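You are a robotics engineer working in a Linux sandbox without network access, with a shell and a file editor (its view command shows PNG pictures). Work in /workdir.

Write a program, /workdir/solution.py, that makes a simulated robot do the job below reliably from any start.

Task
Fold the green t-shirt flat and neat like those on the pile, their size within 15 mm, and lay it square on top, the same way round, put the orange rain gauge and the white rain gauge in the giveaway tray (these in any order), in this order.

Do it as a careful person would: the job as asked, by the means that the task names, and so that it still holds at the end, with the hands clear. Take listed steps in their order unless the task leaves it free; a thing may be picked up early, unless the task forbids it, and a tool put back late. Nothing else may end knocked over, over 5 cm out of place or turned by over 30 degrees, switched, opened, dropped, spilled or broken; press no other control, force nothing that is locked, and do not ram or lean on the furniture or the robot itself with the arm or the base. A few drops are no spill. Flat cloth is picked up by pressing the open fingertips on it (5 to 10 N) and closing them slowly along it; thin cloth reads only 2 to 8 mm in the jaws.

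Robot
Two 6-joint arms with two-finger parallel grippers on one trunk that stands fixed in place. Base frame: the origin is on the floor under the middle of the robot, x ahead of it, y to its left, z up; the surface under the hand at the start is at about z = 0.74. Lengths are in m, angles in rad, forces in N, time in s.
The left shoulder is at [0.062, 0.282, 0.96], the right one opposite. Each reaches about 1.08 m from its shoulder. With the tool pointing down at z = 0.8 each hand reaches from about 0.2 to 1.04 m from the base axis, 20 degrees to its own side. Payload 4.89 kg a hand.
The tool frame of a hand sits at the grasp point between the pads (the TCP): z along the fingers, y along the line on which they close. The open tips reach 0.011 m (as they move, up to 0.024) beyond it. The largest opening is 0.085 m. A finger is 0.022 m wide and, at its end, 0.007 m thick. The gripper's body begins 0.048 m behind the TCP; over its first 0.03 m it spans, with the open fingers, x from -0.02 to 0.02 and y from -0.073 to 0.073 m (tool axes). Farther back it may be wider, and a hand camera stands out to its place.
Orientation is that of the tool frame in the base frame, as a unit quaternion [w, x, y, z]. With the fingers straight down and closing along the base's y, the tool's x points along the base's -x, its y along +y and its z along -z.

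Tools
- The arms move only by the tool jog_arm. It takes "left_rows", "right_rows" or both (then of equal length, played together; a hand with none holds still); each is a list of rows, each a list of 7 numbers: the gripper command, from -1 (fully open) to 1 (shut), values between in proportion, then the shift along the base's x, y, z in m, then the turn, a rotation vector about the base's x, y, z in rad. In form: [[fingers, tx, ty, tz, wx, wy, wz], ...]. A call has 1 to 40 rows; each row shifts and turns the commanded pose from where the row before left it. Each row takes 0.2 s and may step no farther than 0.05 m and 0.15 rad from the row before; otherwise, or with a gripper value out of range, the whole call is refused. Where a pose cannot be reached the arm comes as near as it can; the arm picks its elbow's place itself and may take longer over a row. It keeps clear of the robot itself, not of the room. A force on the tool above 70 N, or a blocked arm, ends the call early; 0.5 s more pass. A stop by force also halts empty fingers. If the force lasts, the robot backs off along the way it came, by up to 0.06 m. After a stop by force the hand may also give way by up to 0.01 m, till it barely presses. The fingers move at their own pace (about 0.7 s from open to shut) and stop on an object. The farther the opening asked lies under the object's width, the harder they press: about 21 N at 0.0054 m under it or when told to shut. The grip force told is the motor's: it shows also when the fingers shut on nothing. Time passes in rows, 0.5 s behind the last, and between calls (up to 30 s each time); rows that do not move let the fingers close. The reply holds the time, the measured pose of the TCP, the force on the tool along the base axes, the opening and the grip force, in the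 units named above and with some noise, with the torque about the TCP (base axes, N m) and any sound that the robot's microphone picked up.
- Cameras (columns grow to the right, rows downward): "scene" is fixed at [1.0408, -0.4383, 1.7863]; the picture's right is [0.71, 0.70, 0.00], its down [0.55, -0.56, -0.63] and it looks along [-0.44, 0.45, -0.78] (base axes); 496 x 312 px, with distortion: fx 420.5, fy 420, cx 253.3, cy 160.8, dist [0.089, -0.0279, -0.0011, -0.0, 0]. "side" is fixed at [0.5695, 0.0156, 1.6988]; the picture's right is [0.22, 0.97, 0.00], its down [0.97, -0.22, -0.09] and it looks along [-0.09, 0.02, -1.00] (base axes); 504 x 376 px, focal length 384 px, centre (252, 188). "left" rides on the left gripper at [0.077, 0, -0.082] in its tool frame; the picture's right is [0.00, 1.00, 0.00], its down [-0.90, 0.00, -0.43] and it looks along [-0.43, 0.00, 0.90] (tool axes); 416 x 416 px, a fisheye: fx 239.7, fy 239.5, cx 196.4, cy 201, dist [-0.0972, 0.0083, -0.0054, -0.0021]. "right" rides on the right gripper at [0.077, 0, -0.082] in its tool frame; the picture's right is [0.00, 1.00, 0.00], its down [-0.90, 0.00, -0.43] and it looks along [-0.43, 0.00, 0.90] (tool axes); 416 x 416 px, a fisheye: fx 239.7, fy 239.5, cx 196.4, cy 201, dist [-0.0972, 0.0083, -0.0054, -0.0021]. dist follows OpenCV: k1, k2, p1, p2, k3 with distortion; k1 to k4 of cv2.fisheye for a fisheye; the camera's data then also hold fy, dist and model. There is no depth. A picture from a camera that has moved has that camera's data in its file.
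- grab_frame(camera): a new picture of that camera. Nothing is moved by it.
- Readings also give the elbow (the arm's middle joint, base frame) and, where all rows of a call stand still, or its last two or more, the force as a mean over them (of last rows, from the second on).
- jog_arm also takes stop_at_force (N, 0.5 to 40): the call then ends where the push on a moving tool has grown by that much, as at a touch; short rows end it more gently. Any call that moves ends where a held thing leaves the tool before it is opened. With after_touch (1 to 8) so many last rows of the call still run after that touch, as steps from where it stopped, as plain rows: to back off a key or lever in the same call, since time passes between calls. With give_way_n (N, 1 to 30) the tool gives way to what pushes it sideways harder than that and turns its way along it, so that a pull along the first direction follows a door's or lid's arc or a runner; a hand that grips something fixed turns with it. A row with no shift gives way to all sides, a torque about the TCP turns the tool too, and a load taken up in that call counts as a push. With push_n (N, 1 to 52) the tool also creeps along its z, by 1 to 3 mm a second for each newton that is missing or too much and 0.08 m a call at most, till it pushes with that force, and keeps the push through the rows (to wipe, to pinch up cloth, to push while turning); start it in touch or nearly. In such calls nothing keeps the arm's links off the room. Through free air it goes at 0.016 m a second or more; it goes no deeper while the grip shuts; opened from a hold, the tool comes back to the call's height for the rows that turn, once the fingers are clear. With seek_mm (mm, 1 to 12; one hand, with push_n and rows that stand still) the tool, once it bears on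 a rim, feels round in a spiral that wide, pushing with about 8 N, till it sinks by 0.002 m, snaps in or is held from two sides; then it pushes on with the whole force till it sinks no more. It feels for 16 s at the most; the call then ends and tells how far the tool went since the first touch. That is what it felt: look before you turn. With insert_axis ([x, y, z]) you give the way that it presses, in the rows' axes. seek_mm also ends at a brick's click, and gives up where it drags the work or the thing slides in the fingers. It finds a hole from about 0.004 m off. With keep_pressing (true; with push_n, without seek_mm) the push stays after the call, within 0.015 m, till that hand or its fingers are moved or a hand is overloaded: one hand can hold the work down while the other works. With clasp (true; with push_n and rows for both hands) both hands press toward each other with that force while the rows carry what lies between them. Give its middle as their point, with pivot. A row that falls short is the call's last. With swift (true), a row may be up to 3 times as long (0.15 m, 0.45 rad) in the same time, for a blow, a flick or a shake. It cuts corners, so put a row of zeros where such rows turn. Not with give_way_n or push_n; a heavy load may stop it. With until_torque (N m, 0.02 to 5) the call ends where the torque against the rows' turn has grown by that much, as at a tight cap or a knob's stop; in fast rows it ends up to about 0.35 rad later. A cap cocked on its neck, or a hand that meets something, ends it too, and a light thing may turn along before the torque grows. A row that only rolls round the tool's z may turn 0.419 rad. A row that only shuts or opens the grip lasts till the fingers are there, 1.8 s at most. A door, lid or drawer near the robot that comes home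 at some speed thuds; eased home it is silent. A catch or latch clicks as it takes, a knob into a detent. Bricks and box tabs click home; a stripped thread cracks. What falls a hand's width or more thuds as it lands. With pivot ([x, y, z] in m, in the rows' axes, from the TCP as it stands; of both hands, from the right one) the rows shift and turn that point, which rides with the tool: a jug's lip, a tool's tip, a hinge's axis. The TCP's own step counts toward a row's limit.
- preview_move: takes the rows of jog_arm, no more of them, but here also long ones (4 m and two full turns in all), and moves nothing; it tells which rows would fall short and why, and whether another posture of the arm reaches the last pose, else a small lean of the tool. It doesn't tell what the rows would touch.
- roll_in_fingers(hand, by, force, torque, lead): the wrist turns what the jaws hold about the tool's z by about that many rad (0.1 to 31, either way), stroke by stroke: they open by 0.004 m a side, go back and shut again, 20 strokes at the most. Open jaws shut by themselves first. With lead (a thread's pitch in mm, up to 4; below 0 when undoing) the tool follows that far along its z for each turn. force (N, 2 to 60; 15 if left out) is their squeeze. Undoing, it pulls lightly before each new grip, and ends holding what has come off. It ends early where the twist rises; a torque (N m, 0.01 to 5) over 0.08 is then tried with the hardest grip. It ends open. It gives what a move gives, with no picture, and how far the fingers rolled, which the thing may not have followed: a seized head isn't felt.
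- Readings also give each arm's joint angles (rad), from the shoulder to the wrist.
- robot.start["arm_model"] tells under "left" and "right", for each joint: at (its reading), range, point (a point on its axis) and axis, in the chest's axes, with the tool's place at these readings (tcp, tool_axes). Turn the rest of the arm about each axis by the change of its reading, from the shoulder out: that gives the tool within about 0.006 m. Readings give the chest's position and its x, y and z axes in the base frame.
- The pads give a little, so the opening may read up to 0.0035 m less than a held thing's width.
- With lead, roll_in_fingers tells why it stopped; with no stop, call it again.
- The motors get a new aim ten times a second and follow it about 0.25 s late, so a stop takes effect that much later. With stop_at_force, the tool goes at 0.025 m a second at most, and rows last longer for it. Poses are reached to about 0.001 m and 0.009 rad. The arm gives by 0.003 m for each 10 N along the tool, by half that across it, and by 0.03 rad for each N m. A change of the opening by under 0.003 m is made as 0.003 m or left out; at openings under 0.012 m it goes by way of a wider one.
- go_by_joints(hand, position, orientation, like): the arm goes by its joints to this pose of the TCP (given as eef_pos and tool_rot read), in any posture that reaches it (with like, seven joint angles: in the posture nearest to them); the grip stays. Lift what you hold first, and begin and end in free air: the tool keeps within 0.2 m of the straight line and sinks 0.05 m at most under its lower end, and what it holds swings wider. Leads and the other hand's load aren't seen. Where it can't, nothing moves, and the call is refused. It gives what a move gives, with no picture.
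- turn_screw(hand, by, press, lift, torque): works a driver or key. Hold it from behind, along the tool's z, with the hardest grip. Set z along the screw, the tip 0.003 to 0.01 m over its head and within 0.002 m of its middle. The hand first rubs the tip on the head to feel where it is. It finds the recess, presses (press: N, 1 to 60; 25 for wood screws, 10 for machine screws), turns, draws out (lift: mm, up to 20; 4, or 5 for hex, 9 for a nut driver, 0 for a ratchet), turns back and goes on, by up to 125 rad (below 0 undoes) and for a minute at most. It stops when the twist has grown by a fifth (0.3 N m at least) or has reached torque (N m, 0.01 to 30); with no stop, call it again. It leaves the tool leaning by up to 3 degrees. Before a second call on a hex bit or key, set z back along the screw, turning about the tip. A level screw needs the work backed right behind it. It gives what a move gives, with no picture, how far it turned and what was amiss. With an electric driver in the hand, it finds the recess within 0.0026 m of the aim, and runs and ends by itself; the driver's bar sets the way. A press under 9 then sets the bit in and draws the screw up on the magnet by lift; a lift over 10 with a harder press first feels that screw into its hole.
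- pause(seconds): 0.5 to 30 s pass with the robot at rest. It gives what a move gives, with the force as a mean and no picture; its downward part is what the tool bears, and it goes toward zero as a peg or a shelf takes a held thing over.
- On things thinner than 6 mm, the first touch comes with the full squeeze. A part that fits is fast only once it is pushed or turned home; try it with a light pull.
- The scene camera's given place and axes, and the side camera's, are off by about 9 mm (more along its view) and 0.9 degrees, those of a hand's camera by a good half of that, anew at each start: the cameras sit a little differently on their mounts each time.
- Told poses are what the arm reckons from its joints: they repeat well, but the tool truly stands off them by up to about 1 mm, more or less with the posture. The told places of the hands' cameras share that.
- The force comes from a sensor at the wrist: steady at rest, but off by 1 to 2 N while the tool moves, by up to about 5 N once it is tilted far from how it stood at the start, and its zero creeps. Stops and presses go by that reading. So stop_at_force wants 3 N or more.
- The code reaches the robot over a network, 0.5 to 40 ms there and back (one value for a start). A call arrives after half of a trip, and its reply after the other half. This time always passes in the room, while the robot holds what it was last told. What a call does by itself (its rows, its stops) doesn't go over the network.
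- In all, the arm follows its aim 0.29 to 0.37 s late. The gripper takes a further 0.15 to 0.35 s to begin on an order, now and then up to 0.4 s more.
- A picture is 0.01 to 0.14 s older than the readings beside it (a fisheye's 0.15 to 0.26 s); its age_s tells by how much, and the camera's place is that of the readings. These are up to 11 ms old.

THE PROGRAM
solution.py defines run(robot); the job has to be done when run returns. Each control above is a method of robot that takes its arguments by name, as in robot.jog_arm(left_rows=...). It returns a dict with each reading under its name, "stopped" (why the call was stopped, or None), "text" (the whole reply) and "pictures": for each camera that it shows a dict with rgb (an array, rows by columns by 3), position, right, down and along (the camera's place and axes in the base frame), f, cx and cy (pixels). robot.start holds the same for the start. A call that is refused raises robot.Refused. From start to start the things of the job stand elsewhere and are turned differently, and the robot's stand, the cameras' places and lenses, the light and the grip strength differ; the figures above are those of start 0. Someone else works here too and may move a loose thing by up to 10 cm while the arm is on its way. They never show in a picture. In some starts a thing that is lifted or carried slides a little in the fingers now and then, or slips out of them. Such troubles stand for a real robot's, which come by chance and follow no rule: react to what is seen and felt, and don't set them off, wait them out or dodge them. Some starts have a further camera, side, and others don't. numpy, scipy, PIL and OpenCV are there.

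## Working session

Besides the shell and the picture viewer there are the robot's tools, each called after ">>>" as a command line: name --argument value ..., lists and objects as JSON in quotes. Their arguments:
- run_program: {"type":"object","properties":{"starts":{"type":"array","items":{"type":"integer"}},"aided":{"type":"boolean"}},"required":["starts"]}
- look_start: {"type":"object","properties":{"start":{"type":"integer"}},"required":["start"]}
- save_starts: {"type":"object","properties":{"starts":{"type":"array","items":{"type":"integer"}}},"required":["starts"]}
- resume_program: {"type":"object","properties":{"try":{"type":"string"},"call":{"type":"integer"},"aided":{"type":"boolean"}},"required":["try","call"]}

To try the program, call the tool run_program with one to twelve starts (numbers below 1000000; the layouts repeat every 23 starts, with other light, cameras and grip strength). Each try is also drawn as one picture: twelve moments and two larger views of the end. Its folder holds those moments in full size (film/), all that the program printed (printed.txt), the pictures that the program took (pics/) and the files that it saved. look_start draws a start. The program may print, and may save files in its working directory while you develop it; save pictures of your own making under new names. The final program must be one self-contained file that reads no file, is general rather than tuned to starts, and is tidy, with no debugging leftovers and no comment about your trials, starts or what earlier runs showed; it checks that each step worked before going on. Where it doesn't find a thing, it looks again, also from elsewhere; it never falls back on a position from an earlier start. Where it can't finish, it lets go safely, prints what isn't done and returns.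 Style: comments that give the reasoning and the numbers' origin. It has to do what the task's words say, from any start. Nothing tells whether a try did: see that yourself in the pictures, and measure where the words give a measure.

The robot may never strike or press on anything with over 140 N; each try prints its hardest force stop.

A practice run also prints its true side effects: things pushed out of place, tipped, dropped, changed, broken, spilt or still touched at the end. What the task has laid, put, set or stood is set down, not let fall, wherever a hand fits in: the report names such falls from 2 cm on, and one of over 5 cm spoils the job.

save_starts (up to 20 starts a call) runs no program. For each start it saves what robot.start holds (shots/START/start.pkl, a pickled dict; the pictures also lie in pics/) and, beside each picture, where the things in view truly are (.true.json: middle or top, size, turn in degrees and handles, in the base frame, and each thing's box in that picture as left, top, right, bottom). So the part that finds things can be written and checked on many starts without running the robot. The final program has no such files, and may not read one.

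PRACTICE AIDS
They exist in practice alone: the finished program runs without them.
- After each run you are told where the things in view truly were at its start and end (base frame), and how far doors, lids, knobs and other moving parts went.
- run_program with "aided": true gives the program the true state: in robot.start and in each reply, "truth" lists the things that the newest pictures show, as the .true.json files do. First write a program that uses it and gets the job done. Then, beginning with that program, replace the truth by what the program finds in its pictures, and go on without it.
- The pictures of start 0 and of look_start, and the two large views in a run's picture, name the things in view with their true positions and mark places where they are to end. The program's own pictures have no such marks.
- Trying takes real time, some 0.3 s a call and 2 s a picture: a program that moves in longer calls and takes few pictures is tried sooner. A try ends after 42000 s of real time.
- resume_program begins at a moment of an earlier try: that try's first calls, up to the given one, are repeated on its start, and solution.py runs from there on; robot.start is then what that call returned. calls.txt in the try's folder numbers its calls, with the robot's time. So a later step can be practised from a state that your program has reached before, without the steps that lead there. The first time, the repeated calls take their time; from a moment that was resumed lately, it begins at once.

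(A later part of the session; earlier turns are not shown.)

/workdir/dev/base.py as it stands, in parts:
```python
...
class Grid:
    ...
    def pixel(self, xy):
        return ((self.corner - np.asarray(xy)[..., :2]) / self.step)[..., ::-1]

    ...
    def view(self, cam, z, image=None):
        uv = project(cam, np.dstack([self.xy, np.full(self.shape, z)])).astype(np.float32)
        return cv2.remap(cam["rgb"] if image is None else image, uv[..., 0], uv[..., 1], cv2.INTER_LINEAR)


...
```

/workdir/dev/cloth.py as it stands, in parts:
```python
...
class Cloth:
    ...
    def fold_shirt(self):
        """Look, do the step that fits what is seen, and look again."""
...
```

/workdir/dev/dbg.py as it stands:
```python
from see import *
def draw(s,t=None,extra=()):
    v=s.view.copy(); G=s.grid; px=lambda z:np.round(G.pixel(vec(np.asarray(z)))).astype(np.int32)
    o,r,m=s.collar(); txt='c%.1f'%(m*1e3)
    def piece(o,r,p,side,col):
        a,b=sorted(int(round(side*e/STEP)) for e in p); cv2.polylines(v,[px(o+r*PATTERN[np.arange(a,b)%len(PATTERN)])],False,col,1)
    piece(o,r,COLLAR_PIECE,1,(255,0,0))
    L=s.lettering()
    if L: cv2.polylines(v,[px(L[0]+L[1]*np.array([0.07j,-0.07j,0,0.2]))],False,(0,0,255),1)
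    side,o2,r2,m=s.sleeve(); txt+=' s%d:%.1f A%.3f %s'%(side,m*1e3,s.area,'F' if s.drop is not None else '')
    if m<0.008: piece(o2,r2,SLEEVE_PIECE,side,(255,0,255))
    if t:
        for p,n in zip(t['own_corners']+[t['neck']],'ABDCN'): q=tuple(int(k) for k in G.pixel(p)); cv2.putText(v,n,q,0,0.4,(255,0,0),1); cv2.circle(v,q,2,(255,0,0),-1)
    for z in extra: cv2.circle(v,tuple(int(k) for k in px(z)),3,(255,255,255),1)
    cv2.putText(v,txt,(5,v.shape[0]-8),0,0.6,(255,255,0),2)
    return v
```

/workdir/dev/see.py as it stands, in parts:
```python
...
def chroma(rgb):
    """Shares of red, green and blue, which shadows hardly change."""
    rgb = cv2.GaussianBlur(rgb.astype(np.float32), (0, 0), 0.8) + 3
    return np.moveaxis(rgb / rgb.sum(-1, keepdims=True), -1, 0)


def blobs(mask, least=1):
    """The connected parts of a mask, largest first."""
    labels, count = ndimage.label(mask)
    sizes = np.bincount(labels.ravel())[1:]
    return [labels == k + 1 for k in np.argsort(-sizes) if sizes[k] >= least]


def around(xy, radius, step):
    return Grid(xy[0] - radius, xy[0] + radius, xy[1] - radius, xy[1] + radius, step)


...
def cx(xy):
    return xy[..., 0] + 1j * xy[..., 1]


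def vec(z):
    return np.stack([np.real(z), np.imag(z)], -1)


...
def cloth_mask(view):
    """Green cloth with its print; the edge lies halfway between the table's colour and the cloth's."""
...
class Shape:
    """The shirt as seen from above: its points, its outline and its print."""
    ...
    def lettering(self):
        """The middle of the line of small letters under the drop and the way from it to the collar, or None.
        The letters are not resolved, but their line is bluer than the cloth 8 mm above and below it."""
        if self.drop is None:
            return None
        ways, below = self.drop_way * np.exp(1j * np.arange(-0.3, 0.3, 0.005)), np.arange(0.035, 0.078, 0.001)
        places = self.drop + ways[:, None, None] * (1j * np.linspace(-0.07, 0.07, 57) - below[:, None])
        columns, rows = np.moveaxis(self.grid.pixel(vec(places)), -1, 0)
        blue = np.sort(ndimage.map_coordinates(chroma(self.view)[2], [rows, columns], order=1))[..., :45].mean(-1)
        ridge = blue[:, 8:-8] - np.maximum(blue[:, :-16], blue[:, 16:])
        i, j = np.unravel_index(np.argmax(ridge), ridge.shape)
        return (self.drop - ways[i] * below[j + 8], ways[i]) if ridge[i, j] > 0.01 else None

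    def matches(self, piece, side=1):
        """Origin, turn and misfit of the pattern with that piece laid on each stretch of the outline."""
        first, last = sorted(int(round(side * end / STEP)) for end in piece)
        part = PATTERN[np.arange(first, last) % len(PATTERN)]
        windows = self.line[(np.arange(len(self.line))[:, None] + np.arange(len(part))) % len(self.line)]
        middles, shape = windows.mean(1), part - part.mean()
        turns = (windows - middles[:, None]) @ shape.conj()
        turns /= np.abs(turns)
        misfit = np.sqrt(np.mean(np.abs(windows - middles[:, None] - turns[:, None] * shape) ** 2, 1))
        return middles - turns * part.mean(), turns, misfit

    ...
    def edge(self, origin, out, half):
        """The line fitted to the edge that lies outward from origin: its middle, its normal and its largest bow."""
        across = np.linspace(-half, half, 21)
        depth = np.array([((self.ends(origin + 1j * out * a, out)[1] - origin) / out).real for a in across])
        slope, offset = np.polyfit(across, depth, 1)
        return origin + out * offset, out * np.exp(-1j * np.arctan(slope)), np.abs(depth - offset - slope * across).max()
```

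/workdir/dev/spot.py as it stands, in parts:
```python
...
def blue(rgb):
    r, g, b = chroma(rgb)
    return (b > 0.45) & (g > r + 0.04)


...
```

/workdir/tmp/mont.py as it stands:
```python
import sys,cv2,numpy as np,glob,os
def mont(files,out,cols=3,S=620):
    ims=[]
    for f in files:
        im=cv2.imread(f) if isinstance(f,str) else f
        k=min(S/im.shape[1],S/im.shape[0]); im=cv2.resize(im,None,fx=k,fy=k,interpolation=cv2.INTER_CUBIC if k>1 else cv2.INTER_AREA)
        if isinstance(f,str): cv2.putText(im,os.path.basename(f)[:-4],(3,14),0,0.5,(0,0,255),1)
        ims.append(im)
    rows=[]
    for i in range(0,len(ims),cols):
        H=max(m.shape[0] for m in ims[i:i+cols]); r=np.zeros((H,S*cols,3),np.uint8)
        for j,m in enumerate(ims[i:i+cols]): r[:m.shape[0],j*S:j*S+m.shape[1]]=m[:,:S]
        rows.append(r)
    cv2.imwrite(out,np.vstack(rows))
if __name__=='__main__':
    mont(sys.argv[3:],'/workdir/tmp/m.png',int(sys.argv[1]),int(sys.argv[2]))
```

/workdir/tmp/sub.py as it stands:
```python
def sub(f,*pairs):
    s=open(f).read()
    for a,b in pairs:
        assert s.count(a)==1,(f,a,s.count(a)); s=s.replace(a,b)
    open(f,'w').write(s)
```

View /workdir/tmp/m.png

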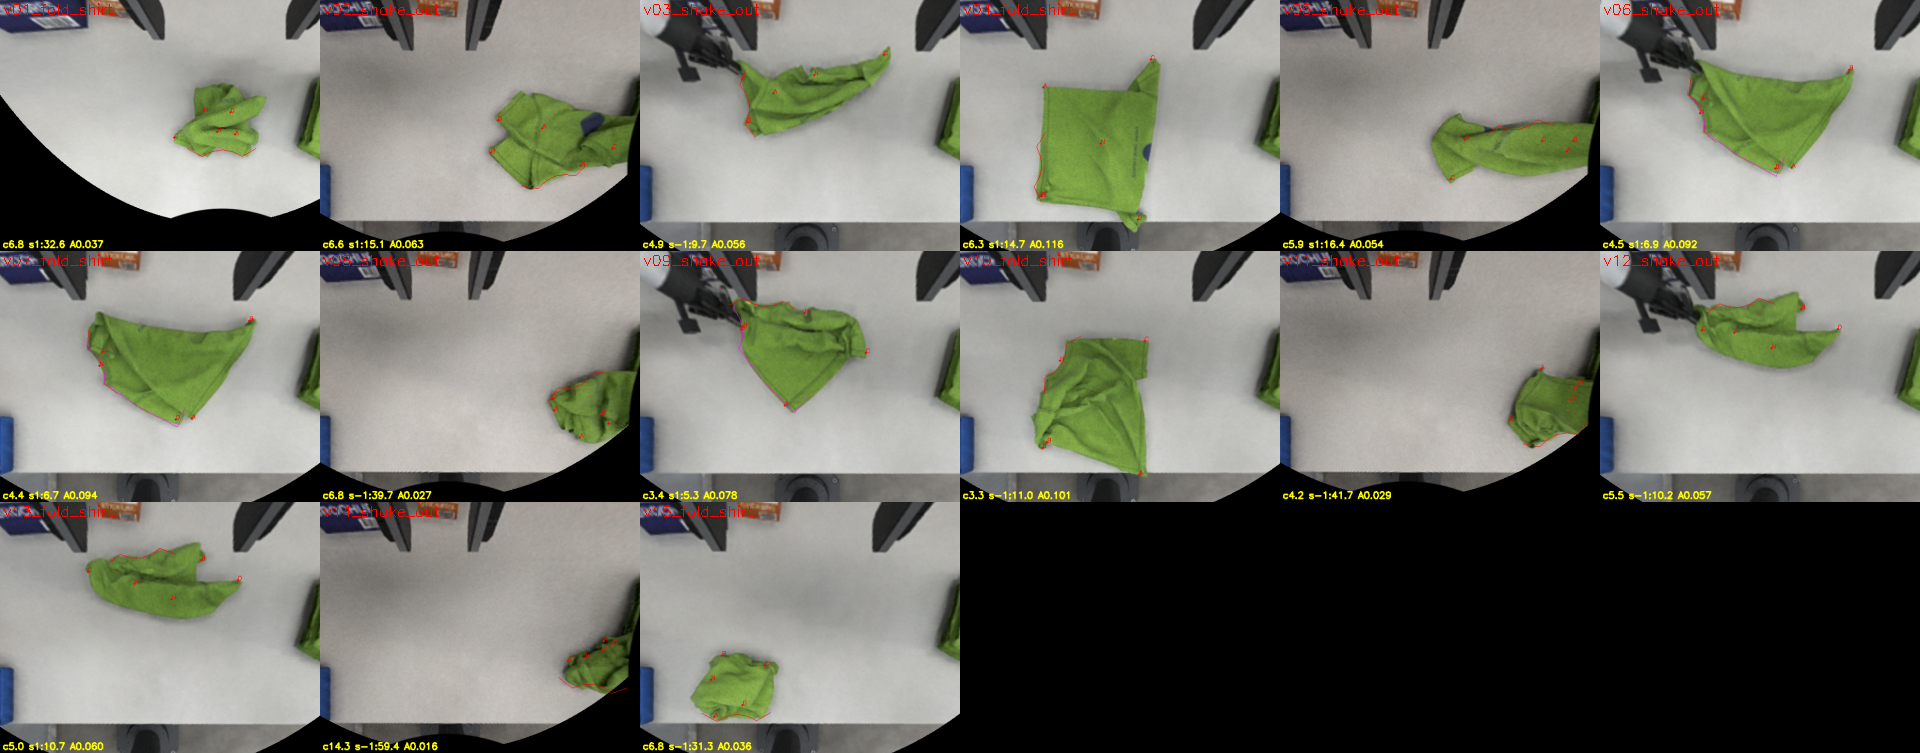

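```bash
cd /workdir && for s in 7 0 4 21; do echo == $s; grep -E "SHIRT|w0.00" runs/017_start$s/log.txt | sed -E 's/.*SHIRT ([a-z_]+).*/S:\1/' | grep -oE "S:[a-z_]+|w0\.0[0-9]+" | tr '\n' ' '; echo; done; grep -hE "PUSH|PILE|CHECK|RESULT" runs/017_start{0,4,9,17,21}/log.txt | sed -E 's/np.float64//g; s/([0-9]\.[0-9]{3})[0-9]+/\1/g' | cut -c1-220
```

```text
== 7
w0.0028 w0.0028 S:fold_shirt w0.0036 w0.0347 w0.0031 S:shake_out w0.0064 w0.0039 w0.0031 w0.0039 w0.0031 w0.0036 S:shake_out w0.0073 w0.0036 w0.0064 w0.0036 w0.0064 w0.0036 w0.0059 S:fold_shirt w0.0036 w0.0375 w0.0031 S:shake_out w0.0039 w0.0039 w0.0031 w0.0039 w0.0031 w0.0039 S:shake_out S:fold_shirt w0.0048 w0.0381 w0.0045 S:shake_out w0.0056 w0.0059 w0.0048 w0.0059 w0.0048 w0.0045 S:shake_out w0.0039 w0.0045 w0.0039 w0.0045 w0.0039 w0.0045 w0.0039 S:fold_shirt w0.0064 w0.0384 w0.0059 S:shake_out w0.0064 w0.0056 w0.0067 w0.0053 w0.0067 w0.0048 S:shake_out S:fold_shirt w0.0073 w0.0381 w0.0067 S:shake_out w0.0076 w0.0045 w0.0000 S:fold_shirt 
== 0
w0.0027 w0.0027 S:fold_shirt w0.0032 w0.0348 w0.0032 S:shake_out w0.0060 w0.0032 w0.0032 w0.0032 w0.0032 w0.0032 S:shake_out w0.0047 w0.0027 w0.0047 w0.0027 w0.0047 w0.0027 w0.0047 S:fold_shirt w0.0040 w0.0040 w0.0040 w0.0035 w0.0035 w0.0035 S:fold_shirt w0.0053 w0.0060 w0.0045 w0.0055 S:spy w0.0045 w0.0055 
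== 4
w0.0028 w0.0028 S:fold_shirt w0.0028 w0.0349 w0.0028 S:shake_out w0.0024 w0.0024 w0.0028 w0.0024 w0.0028 w0.0024 S:shake_out w0.0043 w0.0024 w0.0043 w0.0024 w0.0043 w0.0024 w0.0043 S:fold_shirt w0.0060 w0.0052 w0.0048 w0.0032 w0.0048 w0.0032 S:fold_shirt w0.0056 w0.0300 w0.0052 S:shake_out w0.0032 w0.0032 w0.0052 w0.0032 w0.0052 w0.0032 S:shake_out w0.0041 w0.0028 w0.0036 w0.0032 w0.0036 w0.0028 w0.0036 S:fold_shirt w0.0041 w0.0036 w0.0041 w0.0036 
== 21
w0.0028 w0.0028 S:fold_shirt w0.0052 w0.0348 w0.0028 S:shake_out w0.0064 w0.0044 w0.0028 w0.0044 w0.0028 w0.0044 S:shake_out w0.0036 w0.0040 w0.0040 w0.0040 w0.0040 w0.0040 w0.0036 S:fold_shirt w0.0052 w0.0044 w0.0040 w0.0040 w0.0040 w0.0040 S:fold_shirt w0.0064 w0.0068 w0.0048 w0.0048 S:spy w0.0044 w0.0048 
CHECK middle [(0.176), (0.174)] 0.224
CHECK half 0.040 -0.006 0.000 [0.237 0.246 0.244 0.234] [(0.180), (0.181)]
CHECK middle [(0.176), (0.173)] 0.002
PILE (0.630-0.326j) 0.059 (0.630-0.337j) 0.061
RESULT corners [ 0.112-0.098j  0.111+0.102j -0.118+0.099j -0.121-0.095j] sides [0.232 0.199 0.229 0.194] own [0.112+0.042j 0.104-0.027j 0.013+0.016j 0.009-0.046j 0.114+0.001j] top 0.847
RESULT corners [ 0.112-0.098j  0.111+0.102j -0.118+0.099j -0.121-0.095j] sides [0.232 0.199 0.229 0.194] own [0.112+0.042j 0.104-0.027j 0.013+0.016j 0.009-0.046j 0.114+0.001j] top 0.847
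ON PILE (-0.023+0.000j) 0.032
RESULT corners [ 0.129-0.199j  0.092-0.003j -0.132-0.046j -0.101-0.236j] sides [0.234 0.2   0.228 0.193] own [0.105-0.061j 0.109-0.132j 0.012-0.105j 0.018-0.167j 0.113-0.101j] top 0.847
PUSH (-0-1j) 0.140 miss (-0.019-0.000j) -0.101 left (0.012-0.067j) 0.154
RESULT corners [ 0.109-0.146j  0.1  +0.054j -0.129+0.041j -0.125-0.151j] sides [0.234 0.2   0.229 0.193] own [0.104-0.005j 0.099-0.076j 0.005-0.036j 0.004-0.098j 0.107-0.046j] top 0.847
PUSH (-0-1j) 0.069 miss (-0.017-0.000j) -0.090 left (0.006-0.016j) 0.106
RESULT corners [ 0.109-0.104j  0.111+0.096j -0.118+0.096j -0.125-0.096j] sides [0.234 0.2   0.228 0.192] own [0.111+0.037j 0.102-0.034j 0.013+0.011j 0.006-0.051j 0.112-0.005j] top 0.847
PUSH (-0-1j) 0.018 miss (-0.014-0.002j) -0.050 left (0.006-0.013j) 0.120
RESULT corners [ 0.11 -0.102j  0.111+0.099j -0.118+0.098j -0.124-0.095j] sides [0.234 0.2   0.229 0.193] own [0.111+0.038j 0.103-0.031j 0.013+0.013j 0.007-0.049j 0.113-0.002j] top 0.847
PUSH (-0-1j) 0.014 miss (-0.012-0.003j) -0.038 left (0.007-0.011j) 0.129
RESULT corners [ 0.112-0.1j    0.111+0.1j   -0.117+0.098j -0.122-0.094j] sides [0.234 0.2   0.229 0.193] own [0.113+0.04j  0.104-0.029j 0.014+0.015j 0.008-0.048j 0.114+0.j   ] top 0.847
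PUSH (-0-1j) 0.013 miss (-0.012-0.002j) -0.027 left (0.006-0.011j) 0.129
CHECK middle [(0.171), (0.179)] 0.247
CHECK half 0.041 0.135 0.000 [0.233 0.24  0.254 0.257] [(0.186), (0.179)]
CHECK middle [(0.014), (0.177)] 0.000
CHECK middle [(0.171), (0.172)] 0.215
CHECK half 0.045 0.057 0.000 [0.232 0.249 0.251 0.235] [(0.179), (0.177)]
CHECK middle [(0.138), (0.175)] 0.002
PILE (0.56-0.389j) -0.151 (0.559-0.398j) -0.139
RESULT corners [ 0.105+0.099j -0.119+0.099j -0.092-0.106j  0.091-0.115j] sides [0.215 0.224 0.206 0.182] own [0.098+0.034j 0.085-0.026j 0.01 +0.028j 0.02 -0.034j 0.121-0.011j] top 0.853
RESULT corners [ 0.105+0.099j -0.119+0.099j -0.092-0.106j  0.091-0.115j] sides [0.215 0.224 0.206 0.182] own [0.098+0.034j 0.085-0.026j 0.01 +0.028j 0.02 -0.034j 0.121-0.011j] top 0.853
ON PILE (-0.020-0.007j) 0.023
RESULT corners [ 0.151-0.274j  0.102-0.065j -0.112-0.131j -0.01 -0.326j] sides [0.169 0.215 0.224 0.221] own [0.115-0.13j  0.119-0.191j 0.031-0.161j 0.06 -0.218j 0.15 -0.166j] top 0.853
PUSH (-0-1j) 0.201 miss (-0.008-0.004j) -0.107 left (0.009-0.058j) 0.124
RESULT corners [ 0.089-0.163j  0.097+0.051j -0.127+0.044j -0.094-0.159j] sides [0.183 0.215 0.224 0.206] own [0.092-0.014j 0.081-0.074j 0.004-0.022j 0.016-0.085j 0.117-0.058j] top 0.853
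PUSH (-0-1j) 0.059 miss (-0.008-0.004j) -0.088 left (0.006-0.006j) 0.095
RESULT corners [ 0.086-0.124j  0.105+0.091j -0.119+0.096j -0.083-0.122j] sides [0.169 0.216 0.224 0.221] own [0.097+0.025j 0.082-0.034j 0.009+0.022j 0.018-0.041j 0.119-0.02j ] top 0.853
PUSH (-0-1j) 0.009 miss (-0.003-0.003j) -0.048 left (0.007-0.000j) 0.124
RESULT corners [ 0.094-0.114j  0.106+0.101j -0.118+0.098j -0.075-0.118j] sides [0.169 0.215 0.224 0.221] own [0.099+0.035j 0.087-0.025j 0.011+0.029j 0.023-0.034j 0.124-0.009j] top 0.853
PUSH 1 0.007 miss (-0.004+0.001j) -0.007 left (0.004-0.001j) 0.118
RESULT corners [ 0.093-0.114j  0.104+0.101j -0.119+0.098j -0.089-0.106j] sides [0.182 0.215 0.223 0.207] own [0.098+0.035j 0.087-0.025j 0.01 +0.028j 0.022-0.035j 0.122-0.01j ] top 0.853
PUSH 1 0.005 miss (-0.004+0.000j) -0.008 left (0.003-0.000j) 0.116
CHECK middle [(0.173), (0.168)] 0.243
CHECK middle [(0.160), (0.175)] 0.246
CHECK half 0.042 0.011 0.001 [0.238 0.243 0.246 0.245] [(0.176), (0.174)]
CHECK middle [(0.138), (0.172)] 0.000
PILE (0.580-0.351j) 0.149 (0.582-0.364j) 0.125
RESULT corners [ 0.115-0.087j  0.111+0.097j -0.123+0.094j -0.056-0.13j ] sides [0.176 0.184 0.234 0.234] own [0.103+0.031j 0.094-0.014j 0.003+0.02j  0.028+0.063j 0.104-0.004j] top 0.847
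RESULT corners [ 0.115-0.087j  0.111+0.097j -0.123+0.094j -0.056-0.13j ] sides [0.176 0.184 0.234 0.234] own [0.103+0.031j 0.094-0.014j 0.003+0.02j  0.028+0.063j 0.104-0.004j] top 0.847
ON PILE (-0.022-0.003j) 0.025
RESULT corners [ 0.081-0.298j -0.133-0.212j -0.157-0.44j   0.024-0.469j] sides [0.181 0.232 0.23  0.183] own [ 0.05 -0.355j  0.026-0.391j -0.045-0.324j -0.006-0.294j  0.037-0.393j] top 0.845
PUSH (-0-1j) 0.357 miss (-0.004-0.003j) -0.105 left (0.001-0.056j) 0.105
RESULT corners [ 0.105+0.036j -0.126+0.016j -0.044-0.199j  0.13 -0.144j] sides [0.181 0.232 0.23  0.183] own [0.103-0.029j 0.098-0.072j 0.003-0.043j 0.025-0.001j 0.108-0.07j ] top 0.845
PUSH (-0-1j) 0.056 miss (0.015-0.012j) -0.071 left (0.018+0.013j) 0.071
RESULT corners [ 0.105+0.104j -0.127+0.092j -0.05 -0.124j  0.124-0.076j] sides [0.181 0.232 0.229 0.181] own [0.101+0.039j 0.094-0.004j 0.001+0.028j 0.024+0.07j  0.104-0.002j] top 0.845
PUSH 1j 0.017 miss (-0.016+0.003j) -0.040 left (0.018+0.012j) 0.076
RESULT corners [ 0.104+0.104j -0.128+0.091j -0.05 -0.125j  0.124-0.076j] sides [0.181 0.232 0.229 0.181] own [0.1  +0.04j  0.094-0.003j 0.   +0.028j 0.023+0.07j  0.104-0.002j] top 0.845
PUSH 1j 0.017 miss (-0.016+0.003j) -0.032 left (0.018+0.012j) 0.075
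RESULT corners [ 0.104+0.104j -0.127+0.09j  -0.05 -0.124j  0.125-0.076j] sides [0.181 0.232 0.228 0.181] own [0.1  +0.04j  0.094-0.003j 0.001+0.028j 0.024+0.07j  0.105-0.001j] top 0.845
PUSH 1j 0.016 miss (-0.016+0.003j) -0.028 left (0.018+0.012j) 0.069
CHECK middle [(0.159), (0.170)] 0.144
CHECK half 0.046 0.038 0.000 [0.234 0.252 0.25  0.229] [(0.179), (0.179)]
CHECK middle [(0.150), (0.175)] 0.002
PILE (0.54-0.392j) -0.129 (0.540-0.398j) -0.122
RESULT corners [ 0.102+0.103j -0.12 +0.096j -0.114-0.077j  0.099-0.098j] sides [0.201 0.222 0.174 0.214] own [0.097+0.025j 0.091-0.024j 0.015+0.05j  0.018-0.038j 0.117-0.007j] top 0.848
RESULT corners [ 0.102+0.103j -0.12 +0.096j -0.114-0.077j  0.099-0.098j] sides [0.201 0.222 0.174 0.214] own [0.097+0.025j 0.091-0.024j 0.015+0.05j  0.018-0.038j 0.117-0.007j] top 0.848
ON PILE (-0.019-0.004j) 0.040
RESULT corners [ 0.135-0.299j  0.105-0.1j   -0.113-0.142j -0.08 -0.313j] sides [0.215 0.201 0.222 0.174] own [0.113-0.177j 0.115-0.226j 0.029-0.166j 0.045-0.252j 0.138-0.206j] top 0.847
PUSH (-0-1j) 0.223 miss (-0.005-0.005j) -0.103 left (0.006-0.055j) 0.103
RESULT corners [ 0.101-0.147j  0.096+0.053j -0.125+0.039j -0.114-0.133j] sides [0.215 0.2   0.222 0.173] own [0.095-0.024j 0.091-0.073j 0.012-0.003j 0.018-0.089j 0.115-0.056j] top 0.847
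PUSH (-0-1j) 0.055 miss (-0.003-0.004j) -0.073 left (0.004-0.003j) 0.073
RESULT corners [ 0.1  -0.097j  0.101+0.103j -0.121+0.095j -0.114-0.078j] sides [0.215 0.2   0.222 0.173] own [0.097+0.026j 0.093-0.023j 0.015+0.05j  0.019-0.038j 0.118-0.006j] top 0.847
PUSH 1 0.004 miss (-0.003+0.000j) -0.006 left (0.003-0.002j) 0.070
RESULT corners [ 0.1  -0.097j  0.101+0.104j -0.121+0.096j -0.114-0.077j] sides [0.215 0.2   0.222 0.173] own [0.096+0.027j 0.092-0.022j 0.015+0.05j  0.019-0.037j 0.117-0.006j] top 0.847
PUSH 1 0.003 miss (-0.004+0.001j) -0.003 left (0.004-0.003j) 0.066
RESULT corners [ 0.1  -0.098j  0.102+0.103j -0.12 +0.096j -0.114-0.077j] sides [0.215 0.2   0.222 0.173] own [0.097+0.026j 0.092-0.023j 0.016+0.05j  0.019-0.038j 0.118-0.007j] top 0.847
PUSH 1 0.004 miss (-0.002+0.000j) -0.013 left (0.002-0.002j) 0.071
```

```bash
cd /workdir && python tmp/mont.py 6 320 $(for s in 0 4 9 17 21; do ls runs/017_start$s/v*.png | sed -n 2,5p; ls runs/017_start$s/v*laid.png | head -1; ls runs/017_start$s/v*oblique.png | tail -1; done)
```

```text
ls: cannot access 'runs/017_start4/v*laid.png': No such file or directory
ls: cannot access 'runs/017_start4/v*oblique.png': No such file or directory
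```

View /workdir/tmp/m.png

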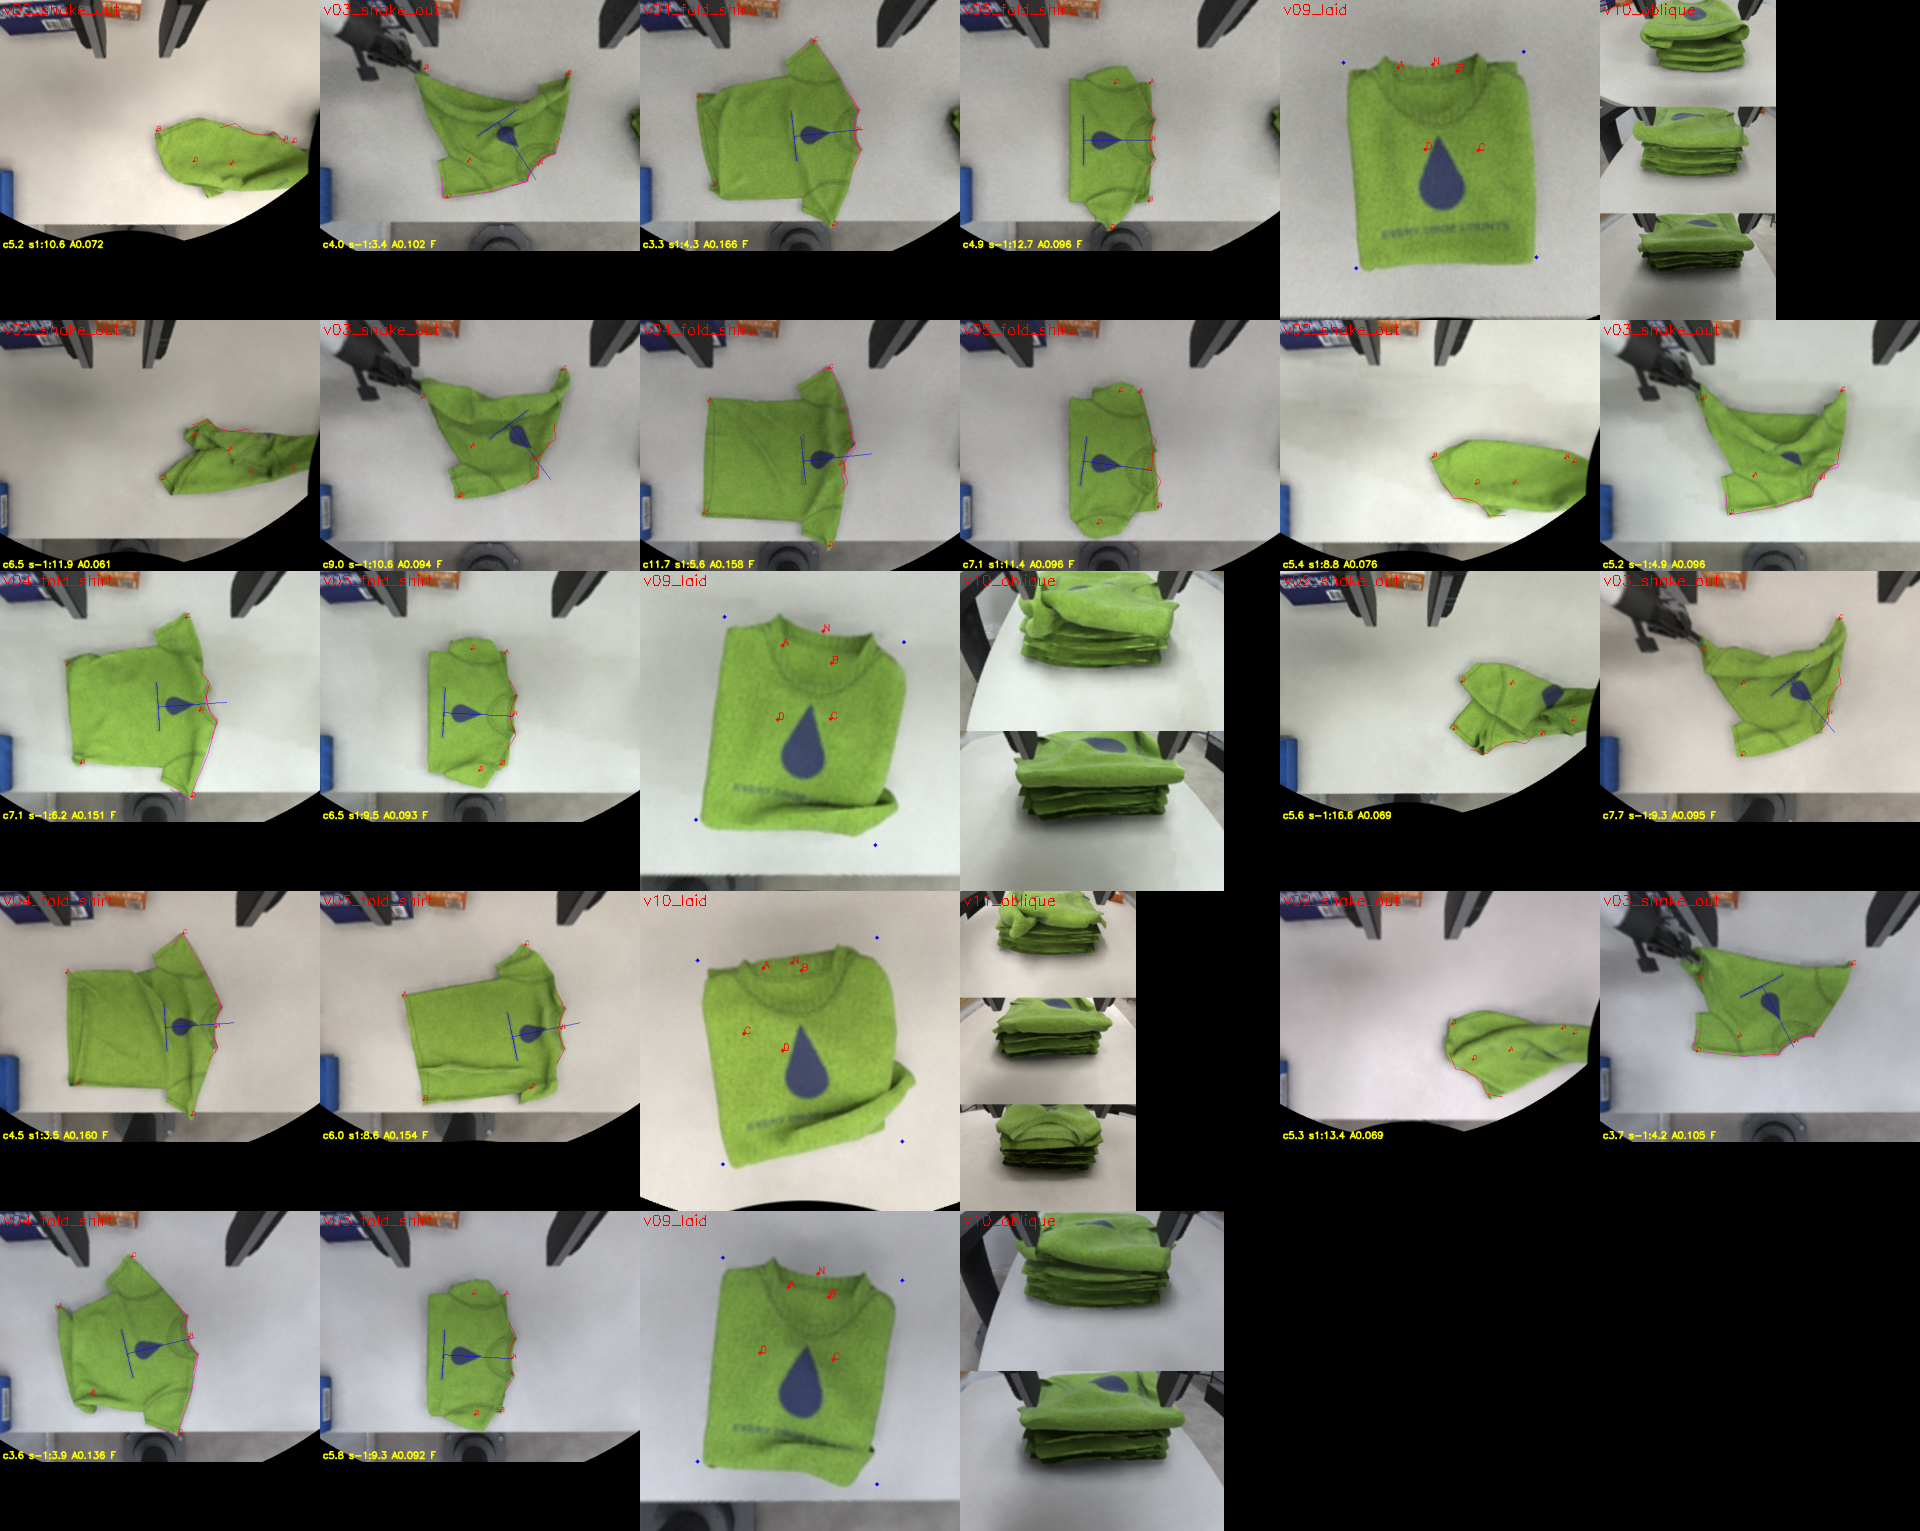

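```bash
cd /workdir && cat > tmp/l1.py <<'E'
import sys,pickle,glob; sys.path[:0]=['/workdir/dev','/workdir/tmp']
from spot import *
from mont import mont
import dbg
V=[]
for f in ['017_start4/c04','017_start4/c05','017_start0/c04','017_start9/c04','017_start17/c04','017_start21/c04']:
    cam,t=pickle.load(open(glob.glob('runs/'+f+'*.pkl')[0],'rb')); G=around(t['centre'],0.31,0.001); v=G.view(cam,0.744); m=blobs(cloth_mask(v))[0]; s=Shape(G,v,m)
    w=np.clip((v.astype(float)-40)*1.8,0,255).astype('u1'); L=s.lettering(); px=lambda z:np.round(G.pixel(vec(np.asarray(z)))).astype(np.int32)
    for z in L[0]+L[1]*np.array([0.08j,-0.08j,0.16j,-0.16j,0.15j-0.043,-0.15j-0.043]): cv2.circle(w,tuple(int(k) for k in px(z)),2,(255,0,0),-1)
    V.append(np.ascontiguousarray(w[...,::-1]))
mont(V,'tmp/m.png',3,620)
E
python tmp/l1.py; grep -A12 "CHECK middle" runs/017_start4/log.txt | head -14 | cut -c1-210
```

```text
CHECK middle [np.float64(0.17196896031123593), np.float64(0.1792663317558948)] 0.24753486763020924
  jog t=124.0 (7.6, real 119) l [ 0.796 -0.014  0.766  0.108  0.002  0.   ] F[-1.6  0.9 10.2] w0.0060 r [ 0.486 -0.046  0.766  0.108  0.004 -0.002] F[ 0.2 -0.9 12. ] w0.0052 
  jog t=126.5 (2.5, real 45) l [ 0.786 -0.233  1.034  0.002  0.408 -0.276] F[ 0.6  0.7 -0.1] w0.0048 r [ 0.483 -0.24   1.038 -0.002 -0.006  0.   ] F[ 0.9 -0.6 -0.8] w0.0032 
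  jog t=130.4 (3.9, real 71) l [ 0.795  0.081  0.773 -0.006  0.    -0.503] F[0.5 0.3 0.2] w0.0048 r [ 0.484  0.081  0.772  0.     0.004 -0.497] F[ 0.5  0.6 -1.6] w0.0032 
  jog t=132.6 (2.2, real 23) l [ 0.796  0.098  0.853 -0.006  0.    -0.503] F[1.3 0.3 0.1] w0.0300 r [ 0.484  0.097  0.853 -0.     0.004 -0.495] F[ 0.1  0.6 -1.5] w0.0300 
  jog t=134.4 (1.8, real 1) l [0.599 0.4   1.02  0.002 0.002 0.004] F[-0.1  0.8  0.9] w0.0300 r [ 0.63  -0.05   1.13  -0.002 -0.    -0.002] F[ 0.1 -0.6 -0.5] w0.0853 
SHIRT fold_shirt open 0.53 own [[0.84, -0.121, 0.752], [0.506, -0.176, 0.742], [0.458, 0.001, 0.741], [0.843, -0.063, 0.741]] neck [0.614, -0.146, 0.746] top 0.772 {}
CHECK half 0.041802710819350476 0.1359577124459234 0.0009345763581448032 [0.233 0.24  0.254 0.257] [np.float64(0.18672042863250976), np.float64(0.1792197632538773)]
CHECK middle [np.float64(0.014930374624203819), np.float64(0.17749026389695655)] 0.00032121372756674507
  jog t=139.2 (4.8, real 53) r [ 0.433  0.009  0.767 -0.104  0.006 -0.002] F[ 0.4 -2.3 14.6] w0.0056 
  jog t=146.3 (7.1, real 102) l [ 0.68   0.032  1.1    0.002 -0.006 -0.002] F[-0.5  0.1  0.2] w0.0300 r [ 0.629 -0.451  0.975  0.004 -0.008  0.006] F[ 0.5 -1.  -0.6] w0.0052 
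SHIRT shake_out open 0.22 own [[0.68, -0.16, 0.751], [0.585, -0.282, 0.755], [0.651, -0.445, 0.936], [0.695, -0.193, 0.751]] neck [0.659, -0.455, 0.744] top 0.97 {}
  jog t=150.6 (4.3, real 69) l [ 0.675 -0.171  0.766 -1.941 -0.004 -0.005] F[-1.6 -0.1  8.3] w0.0032 
  jog t=154.9 (4.3, real 68) l [ 0.5    0.11   1.135  0.168 -0.006 -0.002] F[ 0.6 -0.3 -0.3] w0.0032 r [ 0.5   -0.31   1.14   0.162  0.002 -0.002] F[-0.1 -0.5 -0.9] w0.0052 
```

View /workdir/tmp/m.png

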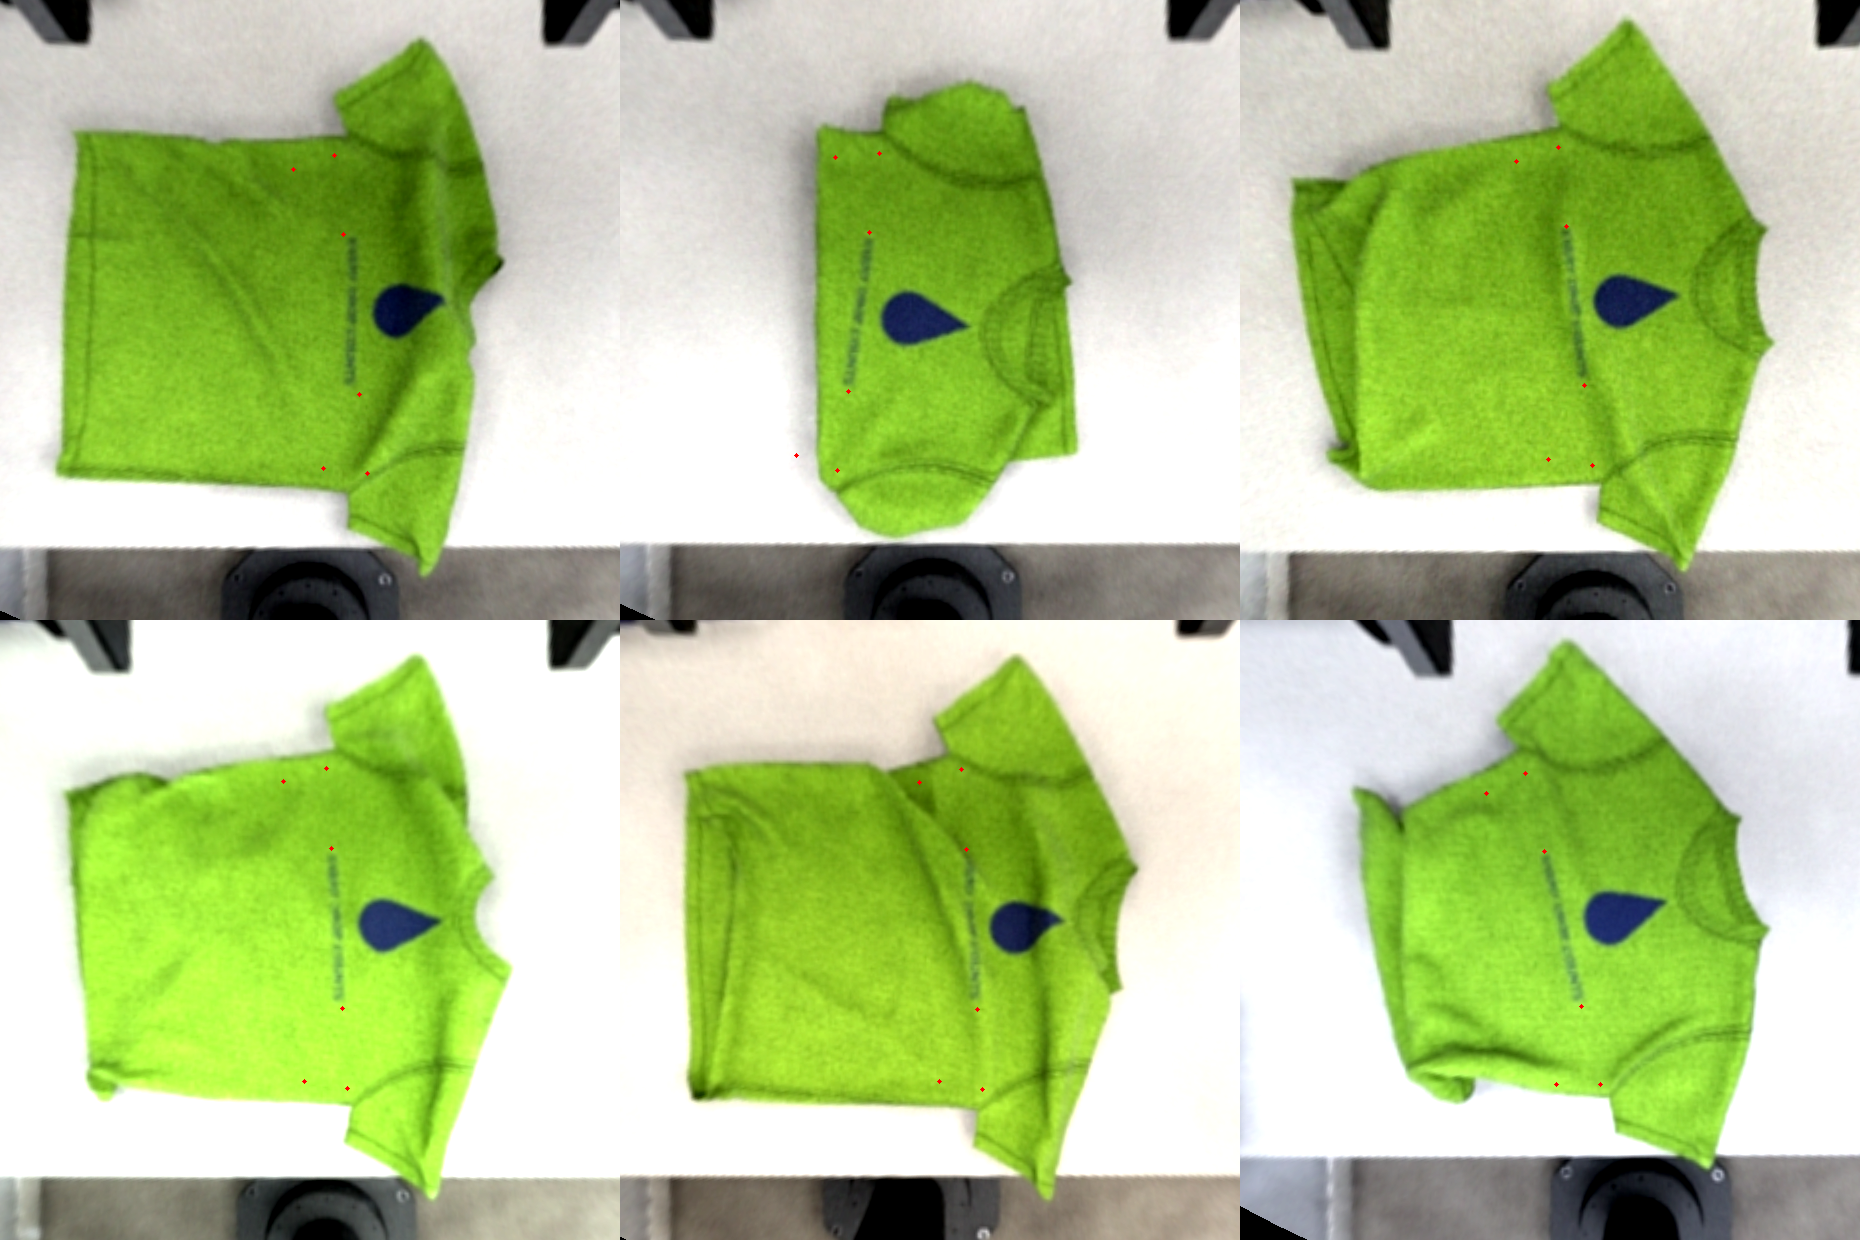

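```bash
cd /workdir && python - <<'E'
import sys; sys.path.insert(0,'tmp')
from sub import sub
sub('dev/see.py',('''        blue = np.sort(ndimage.map_coordinates(chroma(self.view)[2], [rows, columns], order=1))[..., :45].mean(-1)
        ridge = blue[:, 8:-8] - np.maximum(blue[:, :-16], blue[:, 16:])
''','''        red, _, blue = chroma(self.view)
        ink = ndimage.map_coordinates(blue - red, [rows, columns], order=1)
        ridge = np.clip(ink[:, 8:-8] - np.maximum(ink[:, :-16], ink[:, 16:]), -0.03, 0.15).mean(-1)
'''),('''    def matches(self, piece''','''    def notch(self, near):
        """The sharpest inward corner of the outline within 3 cm of a point, or None if it bends under 30 degrees."""
        bend = np.angle((self.line - np.roll(self.line, 7)) / (np.roll(self.line, -7) - self.line))
        bend[np.abs(self.line - near) > 0.03] = 0
        return self.line[np.argmax(bend)] if bend.max() > 0.5 else None

    def matches(self, piece'''))
E
cat > tmp/l1.py <<'E'
import sys,pickle,glob; sys.path[:0]=['/workdir/dev','/workdir/tmp']
from spot import *
from mont import mont
import dbg
V=[]
for f in sorted(glob.glob('runs/017*/c*fold_shirt.pkl')+glob.glob('runs/016*/c*.pkl')):
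    D=pickle.load(open(f,'rb')); cam,t=D[:2]
    if not t or len(D)>2: continue
    G=around(t['centre'],0.33,0.0015); v=G.view(cam,0.744); m=blobs(cloth_mask(v))[0]; s=Shape(G,v,m)
    w=np.clip((v.astype(float)-30)*1.5,0,255).astype('u1'); L=s.lettering(); px=lambda z:np.round(G.pixel(vec(np.asarray(z)))).astype(np.int32)
    if not L or s.area<0.085: continue
    N=[s.notch(L[0]+k*0.172j*L[1]) for k in (1,-1)]
    K=(cx(np.array(t['own_corners']))-L[0])/L[1]
    txt=''
    if s.area<0.11 and '017' in f:
        fold,out,bow=s.edge(L[0],-L[1],0.11); K=(cx(np.array(t['own_corners']+[t['neck']]))-fold)/-out; txt='HALF skew %.3f off %.3f A %s B %s N %s'%(np.angle(-out/L[1]),abs(fold-L[0]),K[0].round(3),K[1].round(3),K[4].round(3))
    print(f[5:22],'A%.3f'%s.area,'drop %.3f'%np.angle(s.drop_way/L[1]),[None if n is None else np.round((n-L[0])/L[1],3).item() for n in N],txt)
    for z in list(L[0]+L[1]*np.array([0.08j,-0.08j]))+[n for n in N if n is not None]: cv2.circle(w,tuple(int(k) for k in px(z)),2,(255,0,0),-1)
    if s.area>0.12: V.append(np.ascontiguousarray(w[...,::-1]))
mont(V[:15],'tmp/m.png',5,380)
E
python tmp/l1.py
```

```text
016_start0/c04_sp A0.159 drop 0.030 [(0.003+0.184j), (0.001-0.179j)] 
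016_start0/c05_fo A0.124 drop 0.130 [None, (0.012-0.174j)] 
016_start17/c03_s A0.094 drop 0.220 [(-0.006+0.15j), (-0.006-0.179j)] 
016_start26/c04_s A0.154 drop 0.055 [(0.003+0.179j), (0.008-0.181j)] 
016_start9/c04_sp A0.161 drop -0.195 [(-0.004+0.182j), (0.001-0.184j)] 
016_start9/c05_fo A0.136 drop 0.065 [None, (0.004-0.185j)] 
016_start9/c06_fo A0.099 drop 0.025 [None, None] 
017_start0/c04_fo A0.166 drop -0.010 [(0.004+0.182j), (0.003-0.181j)] 
017_start0/c05_fo A0.096 drop 0.025 [(0.001+0.176j), (0.001-0.182j)] HALF skew -0.006 off 0.041 A (0.235+0.167j) B (0.232-0.177j) N (0.238+0.001j)
017_start17/c04_f A0.160 drop 0.250 [(-0.016+0.177j), (-0.007-0.182j)] 
017_start17/c05_f A0.154 drop 0.055 [(-0.004+0.177j), (-0.01-0.167j)] 
017_start17/c06_f A0.090 drop -0.005 [(-0.005+0.177j), (-0.01-0.173j)] HALF skew 0.013 off 0.043 A (0.208+0.173j) B (0.237-0.139j) N (0.228-0.003j)
017_start21/c04_f A0.136 drop 0.065 [(-0.004+0.186j), (0.005-0.176j)] 
017_start21/c05_f A0.092 drop 0.040 [(0.002+0.179j), (0.009-0.179j)] HALF skew 0.036 off 0.046 A (0.221+0.176j) B (0.216-0.164j) N (0.247-0.007j)
017_start4/c05_fo A0.096 drop 0.020 [(-0.004+0.182j), None] HALF skew 0.145 off 0.042 A (0.204+0.193j) B (0.259-0.141j) N (0.229-0.033j)
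017_start9/c04_fo A0.151 drop -0.010 [(0.005+0.179j), (0.004-0.181j)] 
017_start9/c05_fo A0.093 drop 0.020 [(0.004+0.178j), (0.001-0.175j)] HALF skew 0.040 off 0.045 A (0.223+0.17j) B (0.212-0.153j) N (0.248-0.009j)
```

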